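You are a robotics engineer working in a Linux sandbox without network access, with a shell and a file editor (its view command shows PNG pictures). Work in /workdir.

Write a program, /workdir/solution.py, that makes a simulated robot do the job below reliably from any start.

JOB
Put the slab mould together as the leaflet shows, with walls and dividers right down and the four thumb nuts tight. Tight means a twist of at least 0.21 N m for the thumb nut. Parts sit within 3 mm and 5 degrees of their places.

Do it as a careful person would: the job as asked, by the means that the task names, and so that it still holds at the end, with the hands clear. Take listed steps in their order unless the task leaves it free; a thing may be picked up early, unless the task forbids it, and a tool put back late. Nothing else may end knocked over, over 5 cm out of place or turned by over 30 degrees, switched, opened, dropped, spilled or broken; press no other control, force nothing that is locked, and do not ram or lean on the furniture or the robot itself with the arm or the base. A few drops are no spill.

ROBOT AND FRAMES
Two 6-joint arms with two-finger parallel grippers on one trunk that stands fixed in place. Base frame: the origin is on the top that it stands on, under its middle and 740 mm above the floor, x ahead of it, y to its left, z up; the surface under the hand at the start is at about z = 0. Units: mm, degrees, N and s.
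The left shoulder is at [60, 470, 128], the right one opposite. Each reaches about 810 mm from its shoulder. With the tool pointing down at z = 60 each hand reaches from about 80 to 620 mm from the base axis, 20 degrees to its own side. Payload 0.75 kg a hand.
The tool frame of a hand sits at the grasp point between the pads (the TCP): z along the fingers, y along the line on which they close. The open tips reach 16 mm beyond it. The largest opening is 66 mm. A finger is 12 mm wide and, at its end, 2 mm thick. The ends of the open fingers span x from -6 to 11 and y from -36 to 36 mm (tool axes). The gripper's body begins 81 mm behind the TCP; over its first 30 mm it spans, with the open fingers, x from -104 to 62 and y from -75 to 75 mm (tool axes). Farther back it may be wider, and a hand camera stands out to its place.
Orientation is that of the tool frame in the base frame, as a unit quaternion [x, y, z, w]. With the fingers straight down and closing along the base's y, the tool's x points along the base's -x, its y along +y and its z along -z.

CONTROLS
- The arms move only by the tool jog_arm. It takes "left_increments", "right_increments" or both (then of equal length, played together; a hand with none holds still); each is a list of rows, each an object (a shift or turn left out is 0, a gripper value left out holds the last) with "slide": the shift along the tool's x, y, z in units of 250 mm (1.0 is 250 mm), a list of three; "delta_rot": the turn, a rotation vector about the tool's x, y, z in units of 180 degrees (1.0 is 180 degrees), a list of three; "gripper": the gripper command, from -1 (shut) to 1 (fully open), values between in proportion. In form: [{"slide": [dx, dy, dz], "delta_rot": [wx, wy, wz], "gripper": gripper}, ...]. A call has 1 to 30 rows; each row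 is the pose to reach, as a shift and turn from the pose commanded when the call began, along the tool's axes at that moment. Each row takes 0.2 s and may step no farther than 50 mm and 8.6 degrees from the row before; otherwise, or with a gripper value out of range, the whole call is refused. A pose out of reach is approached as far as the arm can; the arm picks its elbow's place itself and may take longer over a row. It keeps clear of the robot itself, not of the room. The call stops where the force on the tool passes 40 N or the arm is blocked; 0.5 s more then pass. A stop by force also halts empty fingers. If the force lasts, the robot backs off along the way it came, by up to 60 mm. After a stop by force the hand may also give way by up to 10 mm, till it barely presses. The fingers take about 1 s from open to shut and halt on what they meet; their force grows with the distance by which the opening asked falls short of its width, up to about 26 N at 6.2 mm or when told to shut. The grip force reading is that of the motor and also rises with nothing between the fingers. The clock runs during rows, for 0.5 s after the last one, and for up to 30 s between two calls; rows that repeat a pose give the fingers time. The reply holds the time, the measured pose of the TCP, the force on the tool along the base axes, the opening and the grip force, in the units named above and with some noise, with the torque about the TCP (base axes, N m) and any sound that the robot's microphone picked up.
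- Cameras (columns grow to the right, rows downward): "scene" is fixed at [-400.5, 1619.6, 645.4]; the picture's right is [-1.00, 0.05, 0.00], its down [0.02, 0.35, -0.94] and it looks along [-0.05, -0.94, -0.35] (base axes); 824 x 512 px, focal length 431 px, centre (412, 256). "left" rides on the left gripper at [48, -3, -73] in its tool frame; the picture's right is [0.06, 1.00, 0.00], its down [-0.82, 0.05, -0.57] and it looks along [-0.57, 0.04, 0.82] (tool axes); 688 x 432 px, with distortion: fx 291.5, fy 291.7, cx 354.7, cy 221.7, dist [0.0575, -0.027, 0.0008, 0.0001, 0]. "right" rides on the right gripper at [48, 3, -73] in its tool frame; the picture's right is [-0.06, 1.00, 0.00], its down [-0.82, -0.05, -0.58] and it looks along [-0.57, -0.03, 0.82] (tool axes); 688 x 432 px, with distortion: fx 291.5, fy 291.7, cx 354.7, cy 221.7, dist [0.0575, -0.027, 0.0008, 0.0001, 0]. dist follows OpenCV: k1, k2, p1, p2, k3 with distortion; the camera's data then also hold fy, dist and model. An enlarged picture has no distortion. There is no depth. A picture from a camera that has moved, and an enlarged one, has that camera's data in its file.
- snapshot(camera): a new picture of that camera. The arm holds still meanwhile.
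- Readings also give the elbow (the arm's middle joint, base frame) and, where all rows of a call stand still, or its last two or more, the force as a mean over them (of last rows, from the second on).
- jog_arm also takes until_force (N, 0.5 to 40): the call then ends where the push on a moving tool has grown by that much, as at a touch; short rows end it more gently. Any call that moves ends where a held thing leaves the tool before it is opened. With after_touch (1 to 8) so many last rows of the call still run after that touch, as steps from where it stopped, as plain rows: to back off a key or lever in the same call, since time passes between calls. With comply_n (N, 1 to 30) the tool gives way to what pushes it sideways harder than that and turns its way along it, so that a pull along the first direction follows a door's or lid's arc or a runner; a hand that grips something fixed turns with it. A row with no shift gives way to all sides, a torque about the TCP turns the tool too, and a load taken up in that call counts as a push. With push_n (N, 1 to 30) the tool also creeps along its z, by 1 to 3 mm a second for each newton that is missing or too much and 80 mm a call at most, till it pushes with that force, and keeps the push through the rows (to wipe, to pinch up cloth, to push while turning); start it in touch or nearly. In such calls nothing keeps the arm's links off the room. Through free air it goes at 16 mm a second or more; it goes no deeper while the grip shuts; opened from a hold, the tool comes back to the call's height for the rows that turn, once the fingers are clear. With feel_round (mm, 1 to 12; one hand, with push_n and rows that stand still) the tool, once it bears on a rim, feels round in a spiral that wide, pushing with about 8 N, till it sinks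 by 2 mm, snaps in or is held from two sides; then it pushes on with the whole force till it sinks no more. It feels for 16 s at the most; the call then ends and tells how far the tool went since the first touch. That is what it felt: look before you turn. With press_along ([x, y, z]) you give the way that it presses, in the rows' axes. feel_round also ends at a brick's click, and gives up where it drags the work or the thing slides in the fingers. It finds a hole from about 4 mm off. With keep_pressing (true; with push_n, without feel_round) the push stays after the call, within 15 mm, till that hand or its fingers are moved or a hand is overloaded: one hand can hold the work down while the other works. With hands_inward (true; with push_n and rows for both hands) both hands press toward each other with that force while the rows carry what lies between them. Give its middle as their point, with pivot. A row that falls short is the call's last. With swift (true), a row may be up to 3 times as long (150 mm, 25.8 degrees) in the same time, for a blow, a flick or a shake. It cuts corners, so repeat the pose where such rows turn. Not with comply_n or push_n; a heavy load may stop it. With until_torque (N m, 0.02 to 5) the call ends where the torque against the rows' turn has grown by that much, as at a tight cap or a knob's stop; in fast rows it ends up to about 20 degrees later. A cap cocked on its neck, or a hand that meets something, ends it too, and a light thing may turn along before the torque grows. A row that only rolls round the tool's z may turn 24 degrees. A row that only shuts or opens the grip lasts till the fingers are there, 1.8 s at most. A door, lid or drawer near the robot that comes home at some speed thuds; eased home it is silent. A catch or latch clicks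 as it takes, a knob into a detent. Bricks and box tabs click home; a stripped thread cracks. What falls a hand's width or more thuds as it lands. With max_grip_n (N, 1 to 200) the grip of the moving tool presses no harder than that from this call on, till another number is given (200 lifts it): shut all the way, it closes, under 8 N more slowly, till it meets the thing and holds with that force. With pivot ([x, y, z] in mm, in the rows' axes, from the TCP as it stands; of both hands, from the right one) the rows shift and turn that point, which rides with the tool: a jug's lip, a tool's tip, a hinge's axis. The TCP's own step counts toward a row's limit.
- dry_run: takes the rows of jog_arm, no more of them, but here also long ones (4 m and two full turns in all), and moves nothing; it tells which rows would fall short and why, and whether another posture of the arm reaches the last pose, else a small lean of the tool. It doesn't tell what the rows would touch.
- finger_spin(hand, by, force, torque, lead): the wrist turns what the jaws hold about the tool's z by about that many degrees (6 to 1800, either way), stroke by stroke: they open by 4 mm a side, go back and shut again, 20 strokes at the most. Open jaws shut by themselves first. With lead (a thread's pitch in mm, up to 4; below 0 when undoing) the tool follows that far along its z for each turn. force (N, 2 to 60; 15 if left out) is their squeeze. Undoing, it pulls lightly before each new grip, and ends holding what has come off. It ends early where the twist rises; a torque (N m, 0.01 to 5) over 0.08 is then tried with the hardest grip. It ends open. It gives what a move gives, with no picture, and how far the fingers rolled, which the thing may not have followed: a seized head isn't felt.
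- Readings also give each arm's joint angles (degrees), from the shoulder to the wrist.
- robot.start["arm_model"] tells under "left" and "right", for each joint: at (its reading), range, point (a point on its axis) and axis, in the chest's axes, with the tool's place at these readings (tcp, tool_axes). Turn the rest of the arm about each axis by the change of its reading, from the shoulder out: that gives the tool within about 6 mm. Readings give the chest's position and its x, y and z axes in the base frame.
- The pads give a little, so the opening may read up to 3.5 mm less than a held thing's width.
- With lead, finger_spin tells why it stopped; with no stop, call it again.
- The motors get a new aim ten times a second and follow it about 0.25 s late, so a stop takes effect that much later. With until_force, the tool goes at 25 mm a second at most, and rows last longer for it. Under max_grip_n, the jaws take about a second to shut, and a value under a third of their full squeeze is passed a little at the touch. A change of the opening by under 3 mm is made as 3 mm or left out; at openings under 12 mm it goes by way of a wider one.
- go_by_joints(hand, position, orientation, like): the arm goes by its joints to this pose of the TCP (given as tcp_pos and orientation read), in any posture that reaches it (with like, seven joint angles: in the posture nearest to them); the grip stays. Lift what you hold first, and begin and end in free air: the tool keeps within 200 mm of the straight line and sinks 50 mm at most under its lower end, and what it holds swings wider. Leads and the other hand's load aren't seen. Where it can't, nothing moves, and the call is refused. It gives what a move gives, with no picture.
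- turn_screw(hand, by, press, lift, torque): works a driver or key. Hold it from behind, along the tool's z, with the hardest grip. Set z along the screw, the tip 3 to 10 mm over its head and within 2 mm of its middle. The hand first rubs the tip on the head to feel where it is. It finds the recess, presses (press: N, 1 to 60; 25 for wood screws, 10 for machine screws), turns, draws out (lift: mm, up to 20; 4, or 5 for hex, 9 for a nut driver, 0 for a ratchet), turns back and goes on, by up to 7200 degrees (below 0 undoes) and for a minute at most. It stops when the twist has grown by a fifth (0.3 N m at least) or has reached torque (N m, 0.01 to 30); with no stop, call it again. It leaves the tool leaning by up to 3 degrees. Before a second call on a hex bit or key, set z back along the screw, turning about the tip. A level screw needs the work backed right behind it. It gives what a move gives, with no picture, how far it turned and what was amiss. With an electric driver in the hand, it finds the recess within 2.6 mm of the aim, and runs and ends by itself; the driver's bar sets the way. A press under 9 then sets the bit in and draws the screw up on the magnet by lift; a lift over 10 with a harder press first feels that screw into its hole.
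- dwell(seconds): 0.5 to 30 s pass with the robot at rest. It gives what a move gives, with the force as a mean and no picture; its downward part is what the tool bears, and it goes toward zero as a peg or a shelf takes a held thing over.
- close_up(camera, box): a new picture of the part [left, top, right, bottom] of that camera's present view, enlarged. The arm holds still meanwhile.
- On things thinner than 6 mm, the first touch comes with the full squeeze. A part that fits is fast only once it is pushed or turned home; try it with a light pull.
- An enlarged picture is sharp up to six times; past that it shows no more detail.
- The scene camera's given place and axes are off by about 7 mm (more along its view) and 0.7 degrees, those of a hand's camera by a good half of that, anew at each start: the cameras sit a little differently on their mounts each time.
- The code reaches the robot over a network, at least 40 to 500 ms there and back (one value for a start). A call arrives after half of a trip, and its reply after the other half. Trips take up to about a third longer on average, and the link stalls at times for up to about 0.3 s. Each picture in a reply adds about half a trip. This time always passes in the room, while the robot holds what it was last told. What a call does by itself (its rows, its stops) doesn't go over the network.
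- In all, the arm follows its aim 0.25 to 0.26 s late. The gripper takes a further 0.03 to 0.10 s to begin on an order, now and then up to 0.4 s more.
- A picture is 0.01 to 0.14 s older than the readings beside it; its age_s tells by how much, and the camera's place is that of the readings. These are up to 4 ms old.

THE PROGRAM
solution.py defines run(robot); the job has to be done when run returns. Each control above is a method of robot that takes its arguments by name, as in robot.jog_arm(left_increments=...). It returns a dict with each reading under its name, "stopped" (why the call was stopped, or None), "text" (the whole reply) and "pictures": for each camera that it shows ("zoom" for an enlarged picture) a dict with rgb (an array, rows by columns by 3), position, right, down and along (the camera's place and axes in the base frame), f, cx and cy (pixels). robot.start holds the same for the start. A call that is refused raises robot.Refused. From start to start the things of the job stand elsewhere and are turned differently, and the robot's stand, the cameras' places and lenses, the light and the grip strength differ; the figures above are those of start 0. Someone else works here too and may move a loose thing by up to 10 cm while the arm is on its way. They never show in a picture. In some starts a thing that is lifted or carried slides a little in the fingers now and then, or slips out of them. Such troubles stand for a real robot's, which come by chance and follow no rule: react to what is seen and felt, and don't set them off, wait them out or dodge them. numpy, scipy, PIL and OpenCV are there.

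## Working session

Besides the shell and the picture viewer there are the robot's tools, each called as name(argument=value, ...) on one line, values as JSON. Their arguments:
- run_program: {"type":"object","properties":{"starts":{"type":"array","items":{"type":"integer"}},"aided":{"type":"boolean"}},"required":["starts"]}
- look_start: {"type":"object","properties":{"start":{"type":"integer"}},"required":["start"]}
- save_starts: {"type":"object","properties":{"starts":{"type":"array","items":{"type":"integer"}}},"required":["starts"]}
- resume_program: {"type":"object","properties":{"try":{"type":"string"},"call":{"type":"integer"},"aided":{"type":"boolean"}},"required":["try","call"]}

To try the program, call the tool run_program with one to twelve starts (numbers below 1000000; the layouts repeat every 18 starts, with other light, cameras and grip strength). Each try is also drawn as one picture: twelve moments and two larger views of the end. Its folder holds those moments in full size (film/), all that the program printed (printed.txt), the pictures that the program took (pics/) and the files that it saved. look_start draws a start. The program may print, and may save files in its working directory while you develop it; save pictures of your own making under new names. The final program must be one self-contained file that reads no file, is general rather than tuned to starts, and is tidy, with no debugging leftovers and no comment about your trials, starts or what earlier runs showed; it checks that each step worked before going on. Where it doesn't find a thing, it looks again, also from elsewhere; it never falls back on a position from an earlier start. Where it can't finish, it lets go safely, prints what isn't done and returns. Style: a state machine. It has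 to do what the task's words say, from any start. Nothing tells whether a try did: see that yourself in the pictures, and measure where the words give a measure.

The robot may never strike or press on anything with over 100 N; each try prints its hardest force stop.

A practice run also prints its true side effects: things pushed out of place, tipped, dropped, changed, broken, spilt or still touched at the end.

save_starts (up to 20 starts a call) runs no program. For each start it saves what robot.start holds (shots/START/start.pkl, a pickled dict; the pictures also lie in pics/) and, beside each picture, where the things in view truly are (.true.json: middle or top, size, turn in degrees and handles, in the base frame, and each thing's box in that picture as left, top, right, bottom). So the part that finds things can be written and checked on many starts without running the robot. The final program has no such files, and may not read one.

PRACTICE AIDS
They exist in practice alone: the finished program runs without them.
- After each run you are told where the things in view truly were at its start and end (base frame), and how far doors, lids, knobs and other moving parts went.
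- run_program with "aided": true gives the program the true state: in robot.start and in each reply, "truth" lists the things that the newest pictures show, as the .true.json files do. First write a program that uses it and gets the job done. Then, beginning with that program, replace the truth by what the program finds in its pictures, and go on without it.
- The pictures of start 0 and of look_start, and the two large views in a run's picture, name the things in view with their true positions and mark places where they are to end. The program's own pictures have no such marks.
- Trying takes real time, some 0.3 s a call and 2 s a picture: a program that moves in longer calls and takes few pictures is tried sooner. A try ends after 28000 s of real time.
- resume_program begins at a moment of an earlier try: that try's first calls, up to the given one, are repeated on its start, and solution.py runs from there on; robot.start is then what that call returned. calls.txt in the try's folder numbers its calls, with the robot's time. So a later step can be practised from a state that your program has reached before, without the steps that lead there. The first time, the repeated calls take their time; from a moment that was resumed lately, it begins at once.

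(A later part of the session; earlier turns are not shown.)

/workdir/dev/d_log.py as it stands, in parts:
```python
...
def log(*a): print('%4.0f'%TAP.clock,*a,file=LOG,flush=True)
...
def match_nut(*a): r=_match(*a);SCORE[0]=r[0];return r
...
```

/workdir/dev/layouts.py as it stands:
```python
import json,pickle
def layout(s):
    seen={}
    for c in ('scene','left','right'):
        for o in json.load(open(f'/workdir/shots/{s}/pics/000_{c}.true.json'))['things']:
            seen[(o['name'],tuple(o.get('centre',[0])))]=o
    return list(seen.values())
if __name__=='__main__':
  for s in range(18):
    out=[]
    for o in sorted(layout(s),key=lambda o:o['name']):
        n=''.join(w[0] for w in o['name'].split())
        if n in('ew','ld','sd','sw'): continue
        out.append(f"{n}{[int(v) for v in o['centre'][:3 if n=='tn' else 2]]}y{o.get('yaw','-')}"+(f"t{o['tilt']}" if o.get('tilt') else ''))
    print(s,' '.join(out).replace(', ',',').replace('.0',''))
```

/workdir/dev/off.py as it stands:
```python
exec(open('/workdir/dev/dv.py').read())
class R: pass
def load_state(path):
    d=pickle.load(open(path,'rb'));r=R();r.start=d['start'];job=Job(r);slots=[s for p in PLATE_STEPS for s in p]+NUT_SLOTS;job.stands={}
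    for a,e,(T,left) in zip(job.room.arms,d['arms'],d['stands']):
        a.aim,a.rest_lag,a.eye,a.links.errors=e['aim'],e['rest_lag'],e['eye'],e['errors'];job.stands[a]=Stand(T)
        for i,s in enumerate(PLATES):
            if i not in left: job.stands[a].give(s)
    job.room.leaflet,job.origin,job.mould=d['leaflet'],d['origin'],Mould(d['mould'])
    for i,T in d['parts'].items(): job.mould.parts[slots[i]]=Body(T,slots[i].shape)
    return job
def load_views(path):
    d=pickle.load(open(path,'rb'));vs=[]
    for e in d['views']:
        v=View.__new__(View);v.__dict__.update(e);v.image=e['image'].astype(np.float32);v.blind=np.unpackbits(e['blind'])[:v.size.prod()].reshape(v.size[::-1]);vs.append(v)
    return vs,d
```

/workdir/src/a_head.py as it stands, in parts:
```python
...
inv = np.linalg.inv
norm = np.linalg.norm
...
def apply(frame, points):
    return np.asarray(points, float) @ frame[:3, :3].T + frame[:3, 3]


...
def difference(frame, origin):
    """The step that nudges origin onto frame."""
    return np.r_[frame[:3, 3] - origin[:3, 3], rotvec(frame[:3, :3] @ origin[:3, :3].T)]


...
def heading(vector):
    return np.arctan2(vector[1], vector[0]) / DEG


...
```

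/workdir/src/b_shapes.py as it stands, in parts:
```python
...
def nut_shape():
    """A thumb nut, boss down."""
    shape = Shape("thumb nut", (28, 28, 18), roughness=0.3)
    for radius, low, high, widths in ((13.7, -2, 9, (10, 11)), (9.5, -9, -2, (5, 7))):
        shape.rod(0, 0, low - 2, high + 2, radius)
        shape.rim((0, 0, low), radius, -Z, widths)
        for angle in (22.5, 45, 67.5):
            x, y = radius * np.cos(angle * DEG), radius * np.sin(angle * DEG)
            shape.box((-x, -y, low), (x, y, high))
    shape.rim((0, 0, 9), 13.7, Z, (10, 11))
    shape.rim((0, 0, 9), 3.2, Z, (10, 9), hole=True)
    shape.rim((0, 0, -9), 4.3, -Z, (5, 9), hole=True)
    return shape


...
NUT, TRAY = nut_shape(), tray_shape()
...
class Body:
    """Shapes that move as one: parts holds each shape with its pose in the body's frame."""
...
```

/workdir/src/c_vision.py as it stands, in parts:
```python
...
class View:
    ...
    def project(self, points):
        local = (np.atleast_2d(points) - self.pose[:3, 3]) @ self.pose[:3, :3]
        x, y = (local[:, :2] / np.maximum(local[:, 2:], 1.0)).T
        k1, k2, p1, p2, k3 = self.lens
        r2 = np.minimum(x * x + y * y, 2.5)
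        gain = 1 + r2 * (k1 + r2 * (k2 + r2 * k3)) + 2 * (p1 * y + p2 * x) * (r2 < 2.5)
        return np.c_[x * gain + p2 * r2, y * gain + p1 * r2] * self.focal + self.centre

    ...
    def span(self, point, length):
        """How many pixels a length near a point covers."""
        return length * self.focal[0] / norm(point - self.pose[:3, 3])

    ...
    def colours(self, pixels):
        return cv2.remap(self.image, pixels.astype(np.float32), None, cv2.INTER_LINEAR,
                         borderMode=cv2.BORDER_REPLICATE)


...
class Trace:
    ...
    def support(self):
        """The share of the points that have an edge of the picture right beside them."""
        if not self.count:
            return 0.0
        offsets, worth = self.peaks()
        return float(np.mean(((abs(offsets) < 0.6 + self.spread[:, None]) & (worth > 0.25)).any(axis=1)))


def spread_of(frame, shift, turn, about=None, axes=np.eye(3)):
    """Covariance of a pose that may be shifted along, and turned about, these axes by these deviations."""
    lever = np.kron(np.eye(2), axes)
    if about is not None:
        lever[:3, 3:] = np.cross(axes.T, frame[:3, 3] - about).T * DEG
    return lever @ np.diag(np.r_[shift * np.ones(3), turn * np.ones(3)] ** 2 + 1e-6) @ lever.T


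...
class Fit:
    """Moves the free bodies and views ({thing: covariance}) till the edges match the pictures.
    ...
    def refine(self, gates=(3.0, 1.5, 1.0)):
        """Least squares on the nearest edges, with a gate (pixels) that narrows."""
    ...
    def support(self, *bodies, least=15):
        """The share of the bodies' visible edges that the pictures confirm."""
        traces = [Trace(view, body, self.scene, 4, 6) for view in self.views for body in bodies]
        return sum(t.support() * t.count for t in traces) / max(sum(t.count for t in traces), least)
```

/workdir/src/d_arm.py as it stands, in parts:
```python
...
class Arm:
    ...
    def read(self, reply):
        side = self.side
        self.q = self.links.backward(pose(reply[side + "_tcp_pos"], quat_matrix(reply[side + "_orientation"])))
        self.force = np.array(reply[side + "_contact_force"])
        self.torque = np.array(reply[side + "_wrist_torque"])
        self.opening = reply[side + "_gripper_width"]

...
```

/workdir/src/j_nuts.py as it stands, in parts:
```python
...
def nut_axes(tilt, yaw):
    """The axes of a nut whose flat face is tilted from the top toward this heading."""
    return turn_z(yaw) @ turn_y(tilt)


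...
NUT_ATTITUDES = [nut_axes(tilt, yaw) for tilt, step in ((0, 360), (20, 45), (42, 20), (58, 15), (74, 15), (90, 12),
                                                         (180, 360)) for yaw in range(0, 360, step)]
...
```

View /workdir/v/a.png

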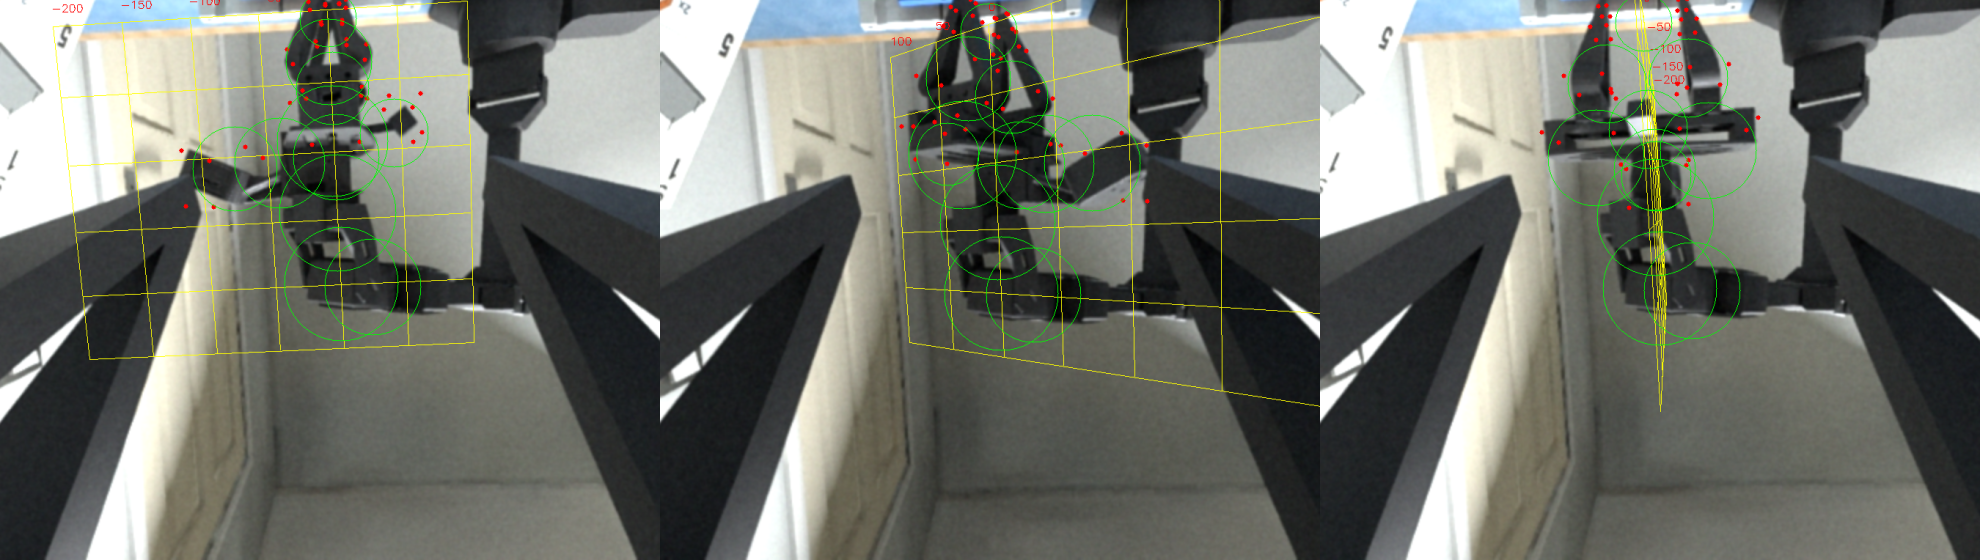

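```bash
cd /workdir
for s in 1 3 11 14 17; do echo "== $s: $(grep -h 'stroke False' runs/018_start$s/log.txt | sed 's/.*Tz //;s/ w.*//' | sort -n | awk '{a[NR]=$1}END{print "free",a[1],a[int(NR/2)],a[NR]}') | stop: $(grep -h 'stroke True' runs/018_start$s/log.txt | sed 's/.*turned //;s/ F.*Tz/:/;s/ w.*//' | tr '\n' ';') | $(grep -h ' tighten ' runs/018_start$s/log.txt | cut -c13- | tr '\n' ';')"; done
cat > dev/_t.py <<'E'
exec(open('/workdir/dev/off.py').read());exec(open('/workdir/dev/layouts.py').read().split("if __name__")[0])
for s in (1,3,10,11,14,17):
    fs=sorted(glob.glob(f'runs/018_start{s}/state_*'),key=lambda f:int(f.split('_')[-1][:-4]));j=load_state(fs[0]);L=layout(s);o=[o for o in L if 'leaflet' in o['name']][0]
    print(s,'leaf',apply(inv(j.room.leaflet),o['centre']).round(),round(heading(j.room.leaflet[:3,0])),o['yaw'],o.get('size'),'| mould',[tuple(difference(load_state(f).mould.pose,j.origin)[[0,1,5]].round().astype(int).tolist()) for f in (fs[0],fs[min(8,len(fs)-1)],fs[-1])])
E
python3 dev/_t.py; grep -h -o "inspect.*" runs/018_start*/log.txt | cut -c1-60 | tr '\n' ';' | cut -c1-1200
```

```text
== 1: free -0.04 0.04 0.09 | stop: 2171: -0.15;2176: -0.23;2161: -0.22;2169: -0.24; | n 0.42 in 3 grip 31.6;n 0.38 in 4 grip 32.0;n 0.38 in 5 grip 31.8;n 0.41 in 4 grip 31.7;
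== 3: free 0.00 0.08 0.16 | stop: 2179: -0.17;2171: -0.21; | n 0.50 in 6 grip 22.5;n 0.37 in 5 grip 22.4;
== 11: free -0.05 0.04 0.09 | stop: 2163: -0.20;2178: -0.23;2197: -0.24;2167: -0.26; | n 0.39 in 6 grip 28.0;n 0.37 in 5 grip 28.0;n 0.39 in 4 grip 28.6;n 0.39 in 5 grip 27.9;
== 14: free -0.01 0.04 0.10 | stop: 2170: -0.31;2163: -0.27;2171: -0.20;2147: -0.12; | n 0.44 in 4 grip 32.4;n 0.38 in 3 grip 32.1;n 0.41 in 6 grip 32.1;n 0.39 in 10 grip 30.0;
== 17: free -0.01 0.05 0.10 | stop: 2175: -0.19;2163: -0.18;2173: -0.22;2175: -0.24; | n 0.40 in 5 grip 23.5;n 0.37 in 7 grip 23.4;n 0.38 in 5 grip 23.7;n 0.39 in 7 grip 23.3;
1 leaf [105.   0. 133.] 0 -90.0 [420.0, 193.0, 265.0] | mould [(16, 21, 9), (16, 21, 9), (13, 22, 10)]
3 leaf [ 95.  10. 133.] -4 -95.0 [420.0, 193.0, 265.0] | mould [(0, 0, 0), (0, 0, 0), (-2, 4, -1)]
10 leaf [ 94.  11. 133.] 0 -90.0 [420.0, 193.0, 265.0] | mould [(-28, -6, 8), (-32, -9, 9), (-32, -9, 9)]
11 leaf [ 99.   1. 133.] 8 -85.0 [420.0, 193.0, 265.0] | mould [(26, 5, -7), (26, 5, -7), (23, 4, -9)]
14 leaf [ 96.  -5. 133.] 0 -94.0 [420.0, 193.0, 265.0] | mould [(30, 6, 11), (30, 6, 11), (28, 6, 12)]
17 leaf [101.   7. 133.] 0 -93.0 [420.0, 193.0, 265.0] | mould [(0, 0, 0), (0, 0, 0), (-2, 1, 0)]
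inspect 0.7 [([220.0, 151.0, 79.0], 0)];inspect -0.4 [([391.0, -74.0, 79.0], 0)];inspect -0.4 [([442.0, 73.0, 79.0], 0)];inspect -0.5 [([167.0, 6.0, 79.0], 0)];inspect 0.1 [([355.0, 101.0, 79.0], 0)];inspect -0.5 [([147.0, -89.0, 79.0], 0)];inspect 0.3 [([121.0, 64.0, 79.0], 0)];inspect -0.2 [([377.0, -55.0, 79.0], 0)];inspect 0.7 [([139.0, 106.0, 79.0], 0)];inspect -0.5 [([360.0, -69.0, 79.0], 0)];inspect 0.5 [([374.0, 85.0, 79.0], 0)];inspect -0.7 [([124.0, -49.0, 79.0], 0)];inspect 0.3 [([197.0, 179.0, 79.0], 0)];inspect -0.4 [([352.0, -56.0, 79.0], 0)];inspect -0.5 [([414.0, 87.0, 79.0], 0)];inspect -0.3 [([135.0, 40.0, 79.0], 0)];inspect 0.6 [([136.0, 182.0, 79.0], 0)];inspect 0.0 [([152.0, -56.0, 79.0], 0)];
```

```bash
cd /workdir && cat > dev/_t.py <<'E'
exec(open('/workdir/dev/off.py').read())
NUT_ATTITUDES[-1:]=[nut_axes(t,y) for t,s in ((106,15),(122,15),(138,20),(158,30),(180,360)) for y in range(0,360,s)]
def darkness(view,frame):
    c=frame[:3,3];px=view.project(c)[0];r=view.span(c,1);a=np.linspace(0,2*np.pi,24,endpoint=False);ring=np.c_[np.cos(a),np.sin(a)]
    inner=view.colours(np.vstack([px+ring*r*k for k in (4,8)])[None])[0];outer=view.colours((px+ring*r*21)[None])[0]
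    i=np.median(inner,0);return np.log((np.median(outer.max(1))+10)/(i.max()+10)),i.max(),(i.max()-i.min())/(i.max()+10)
seen=[]
for f in sorted(glob.glob('runs/018_*/read_*.pkl')):
    vs,d=load_views(f);c=d['centre']
    if any(k==f[:16] and norm(c-p)<8 for k,p in seen): continue
    seen.append((f[:16],c))
    n=[o for o in d['truth'] if o['name']=='thumb nut' and norm(o['centre']-c)<30];out=[]
    for v in vs:
        s,fr=match_nut([v],c,13,[13.5,21],NUT_ATTITUDES[::2]+NUT_ATTITUDES[-1:]);b=Body(fr,NUT);su=Fit([v],[b],{b:spread_of(fr,2,8)}).refine((3,2,1.5)).support(b,least=25)
        out.append('%2.0f s%.2f d%.2f v%3.0f c%.2f'%(s,su,*darkness(v,fr)))
    print('T' if n else '-',f[9:16],c.round().astype(int),n[0]['tilt'] if n else '',' | '.join(out))
E
timeout 550 python3 dev/_t.py | sort | cut -c1-120
```

```text
- start14 [ 222 -565   14]   3 s0.34 d-0.10 v226 c0.20 |  2 s0.48 d-0.02 v131 c0.22
- start3/ [  5 262  14]  -10 s0.00 d0.13 v137 c0.36 | -11 s0.00 d0.14 v125 c0.36
- start3/ [ 13 264  14]  -10 s0.00 d0.15 v133 c0.36 | -11 s0.00 d0.09 v142 c0.34
- start3/ [ 48 340  14]  -9 s0.06 d0.06 v111 c0.37 | -10 s0.11 d-0.05 v147 c0.34
- start3/ [ 96 107  21]   2 s0.39 d0.14 v136 c0.31 | -8 s0.11 d0.10 v164 c0.33
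- start3/ [-30 264  14]  -11 s0.00 d0.11 v133 c0.34 | -10 s0.00 d0.26 v102 c0.38
- start3/ [-31 273  14]  -10 s0.00 d0.09 v139 c0.33 | -10 s0.02 d0.22 v113 c0.37
- start3/ [140 146  14]   5 s0.25 d-0.05 v 77 c0.65 |  2 s0.62 d-0.30 v173 c0.11
- start3/ [145 207  14]   0 s0.57 d-0.09 v160 c0.10 | -2 s0.39 d-0.15 v146 c0.10
- start3/ [154 199  21]  -2 s0.51 d-0.13 v184 c0.11 |  0 s0.39 d-0.12 v158 c0.11
- start3/ [156 205  14]  -2 s0.52 d0.39 v104 c0.32 | -2 s0.37 d0.00 v126 c0.11
- start3/ [186 207  14]   0 s0.51 d0.48 v 86 c0.32 |  4 s0.28 d-0.10 v145 c0.10
- start3/ [200 207  14]   4 s0.21 d-0.12 v140 c0.10 |  3 s0.53 d0.66 v 75 c0.29
- start3/ [222 209  14]   3 s0.37 d-0.09 v145 c0.10 |  5 s0.49 d0.75 v 68 c0.27
- start3/ [237 270  21]   8 s0.55 d-0.09 v173 c0.31 |  4 s0.35 d0.68 v 68 c0.37
- start3/ [238 305  14]   8 s0.62 d-0.18 v164 c0.30 |  3 s0.59 d-0.12 v151 c0.36
- start3/ [239 265  14]   3 s0.54 d0.54 v 74 c0.45 |  6 s0.55 d-0.09 v169 c0.32
- start3/ [240 365  21]   1 s0.42 d0.22 v 84 c0.37 |  6 s0.60 d-0.08 v176 c0.32
- start3/ [242 313  21]  11 s0.62 d-0.14 v185 c0.30 |  3 s0.48 d-0.13 v139 c0.36
- start3/ [259 215  14]   6 s0.43 d0.88 v 64 c0.26 |  5 s0.52 d0.13 v129 c0.31
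- start3/ [297 280  58]  -8 s0.10 d0.01 v159 c0.29 | -4 s0.36 d0.03 v139 c0.33
- start3/ [303 163  21]  10 s0.49 d0.34 v 88 c0.09 |  8 s0.33 d0.10 v108 c0.05
- start3/ [305 165  14]   9 s0.32 d0.17 v 93 c0.06 |  5 s0.45 d0.56 v 80 c0.09
- start3/ [312 143  14]   4 s0.51 d0.23 v101 c0.09 | -5 s0.35 d0.20 v 82 c0.08
- start3/ [331 367  21]   1 s0.64 d-0.23 v177 c0.36 |  9 s0.57 d-0.21 v184 c0.34
- start3/ [334 320  21]   1 s0.44 d-0.09 v141 c0.37 | 18 s0.57 d-0.10 v166 c0.32
- start3/ [336 395  14]   3 s0.40 d-0.09 v181 c0.32 | -2 s0.24 d0.47 v 95 c0.41
- start3/ [337 319  14]   1 s0.51 d-0.06 v131 c0.36 | 18 s0.53 d-0.10 v158 c0.32
- start3/ [338 386  14]  -1 s0.41 d-0.18 v168 c0.36 |  6 s0.44 d-0.14 v189 c0.32
- start3/ [341 361  14]   1 s0.55 d-0.22 v167 c0.36 | 13 s0.57 d-0.23 v196 c0.33
- start3/ [519 157  21]  -1 s0.23 d0.80 v 47 c0.04 | 11 s0.47 d0.00 v101 c0.03
- start3/ [524 306  14]   8 s0.47 d0.51 v 59 c0.15 |  4 s0.57 d-0.18 v167 c0.02
- start3/ [589 329  21]   2 s0.31 d0.30 v 40 c0.10 |  1 s0.21 d-0.00 v100 c0.34
T start1/ [ 279 -386   21] 0 26 s0.76 d0.65 v 76 c0.05 | 33 s0.96 d0.19 v121 c0.06
T start1/ [ 360 -380   14] 0 19 s0.76 d0.67 v 70 c0.05 | 34 s0.94 d0.41 v 95 c0.05
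T start1/ [269 399  21] 0 25 s0.84 d0.82 v 49 c0.04 | 22 s0.76 d0.48 v 90 c0.04
T start1/ [360 406  21] 0 24 s0.74 d0.74 v 62 c0.03 | 25 s0.87 d0.65 v 87 c0.03
T start11 [ 271 -381   14] 0 20 s0.73 d0.70 v 46 c0.04 | 30 s0.91 d0.37 v 95 c0.03
T start11 [ 341 -369   14] 0 12 s0.72 d0.69 v 53 c0.04 | 31 s0.94 d0.43 v 76 c0.02
T start11 [275 332  24] 0 20 s0.62 d0.65 v 67 c0.03 | 29 s0.82 d0.56 v120 c0.02
T start11 [305 424  21] 60  5 s0.85 d0.77 v 74 c0.04 | 17 s0.87 d1.24 v 39 c0.07
T start11 [361 400  21] 90 15 s0.73 d0.80 v 65 c0.08 | 18 s0.85 d0.87 v 85 c0.05
T start14 [ 175 -385   14] 180 38 s0.97 d0.91 v 52 c0.06 | 31 s0.83 d0.69 v 72 c0.08
T start14 [ 273 -296   14] 0 30 s0.79 d0.96 v 52 c0.08 | 28 s0.89 d0.34 v132 c0.07
T start14 [ 284 -223   28] 90 15 s0.64 d0.94 v 69 c0.08 |  9 s0.72 d0.66 v 78 c0.10
T start14 [ 362 -357   14] 53  6 s0.52 d1.25 v 32 c0.02 |  6 s0.43 d0.84 v 43 c0.09
T start14 [230 382  21] 0 25 s0.86 d0.85 v 41 c0.10 | 21 s0.78 d0.50 v 83 c0.08
T start14 [304 395  21] 0 25 s0.76 d0.74 v 51 c0.08 | 23 s0.88 d0.58 v 85 c0.07
T start17 [ 290 -310   14] 0 25 s0.79 d0.92 v 54 c0.03 | 24 s0.75 d0.28 v114 c0.02
T start17 [ 329 -242   22] 0 25 s0.91 d0.28 v118 c0.02 | 29 s0.83 d0.86 v 60 c0.03
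T start17 [ 400 -303   14] 17  7 s0.55 d1.17 v 33 c0.03 | 15 s0.75 d0.82 v 56 c0.03
T start17 [291 464  21] 0 27 s0.78 d0.75 v 57 c0.05 | 26 s0.70 d0.75 v 79 c0.05
T start17 [295 338  20] 0 26 s0.72 d0.67 v 82 c0.06 | 25 s0.81 d0.73 v 72 c0.06
T start17 [343 487  21] 50  9 s0.72 d0.81 v 56 c0.05 | 16 s0.79 d1.10 v 41 c0.04
T start3/ [ 315 -327   14] 0 23 s0.82 d0.78 v 42 c0.12 | 31 s0.95 d0.22 v 99 c0.10
T start3/ [205 458  21] 90 15 s0.71 d0.71 v 63 c0.13 | 17 s0.82 d1.06 v 43 c0.11
T start3/ [274 215  14] 135  4 s0.39 d0.87 v 50 c0.24 |  9 s0.52 d-0.49 v133 c0.09
T start3/ [286 364  27] 90 12 s0.63 d1.07 v 47 c0.07 | 13 s0.92 d1.00 v 49 c0.12
T start3/ [287 443  21] 0 24 s0.74 d0.74 v 65 c0.12 | 21 s0.84 d0.60 v 83 c0.12
T start3/ [304 216  14] 136 12 s0.53 d1.06 v 43 c0.10 | 18 s0.78 d1.32 v 33 c0.11
```

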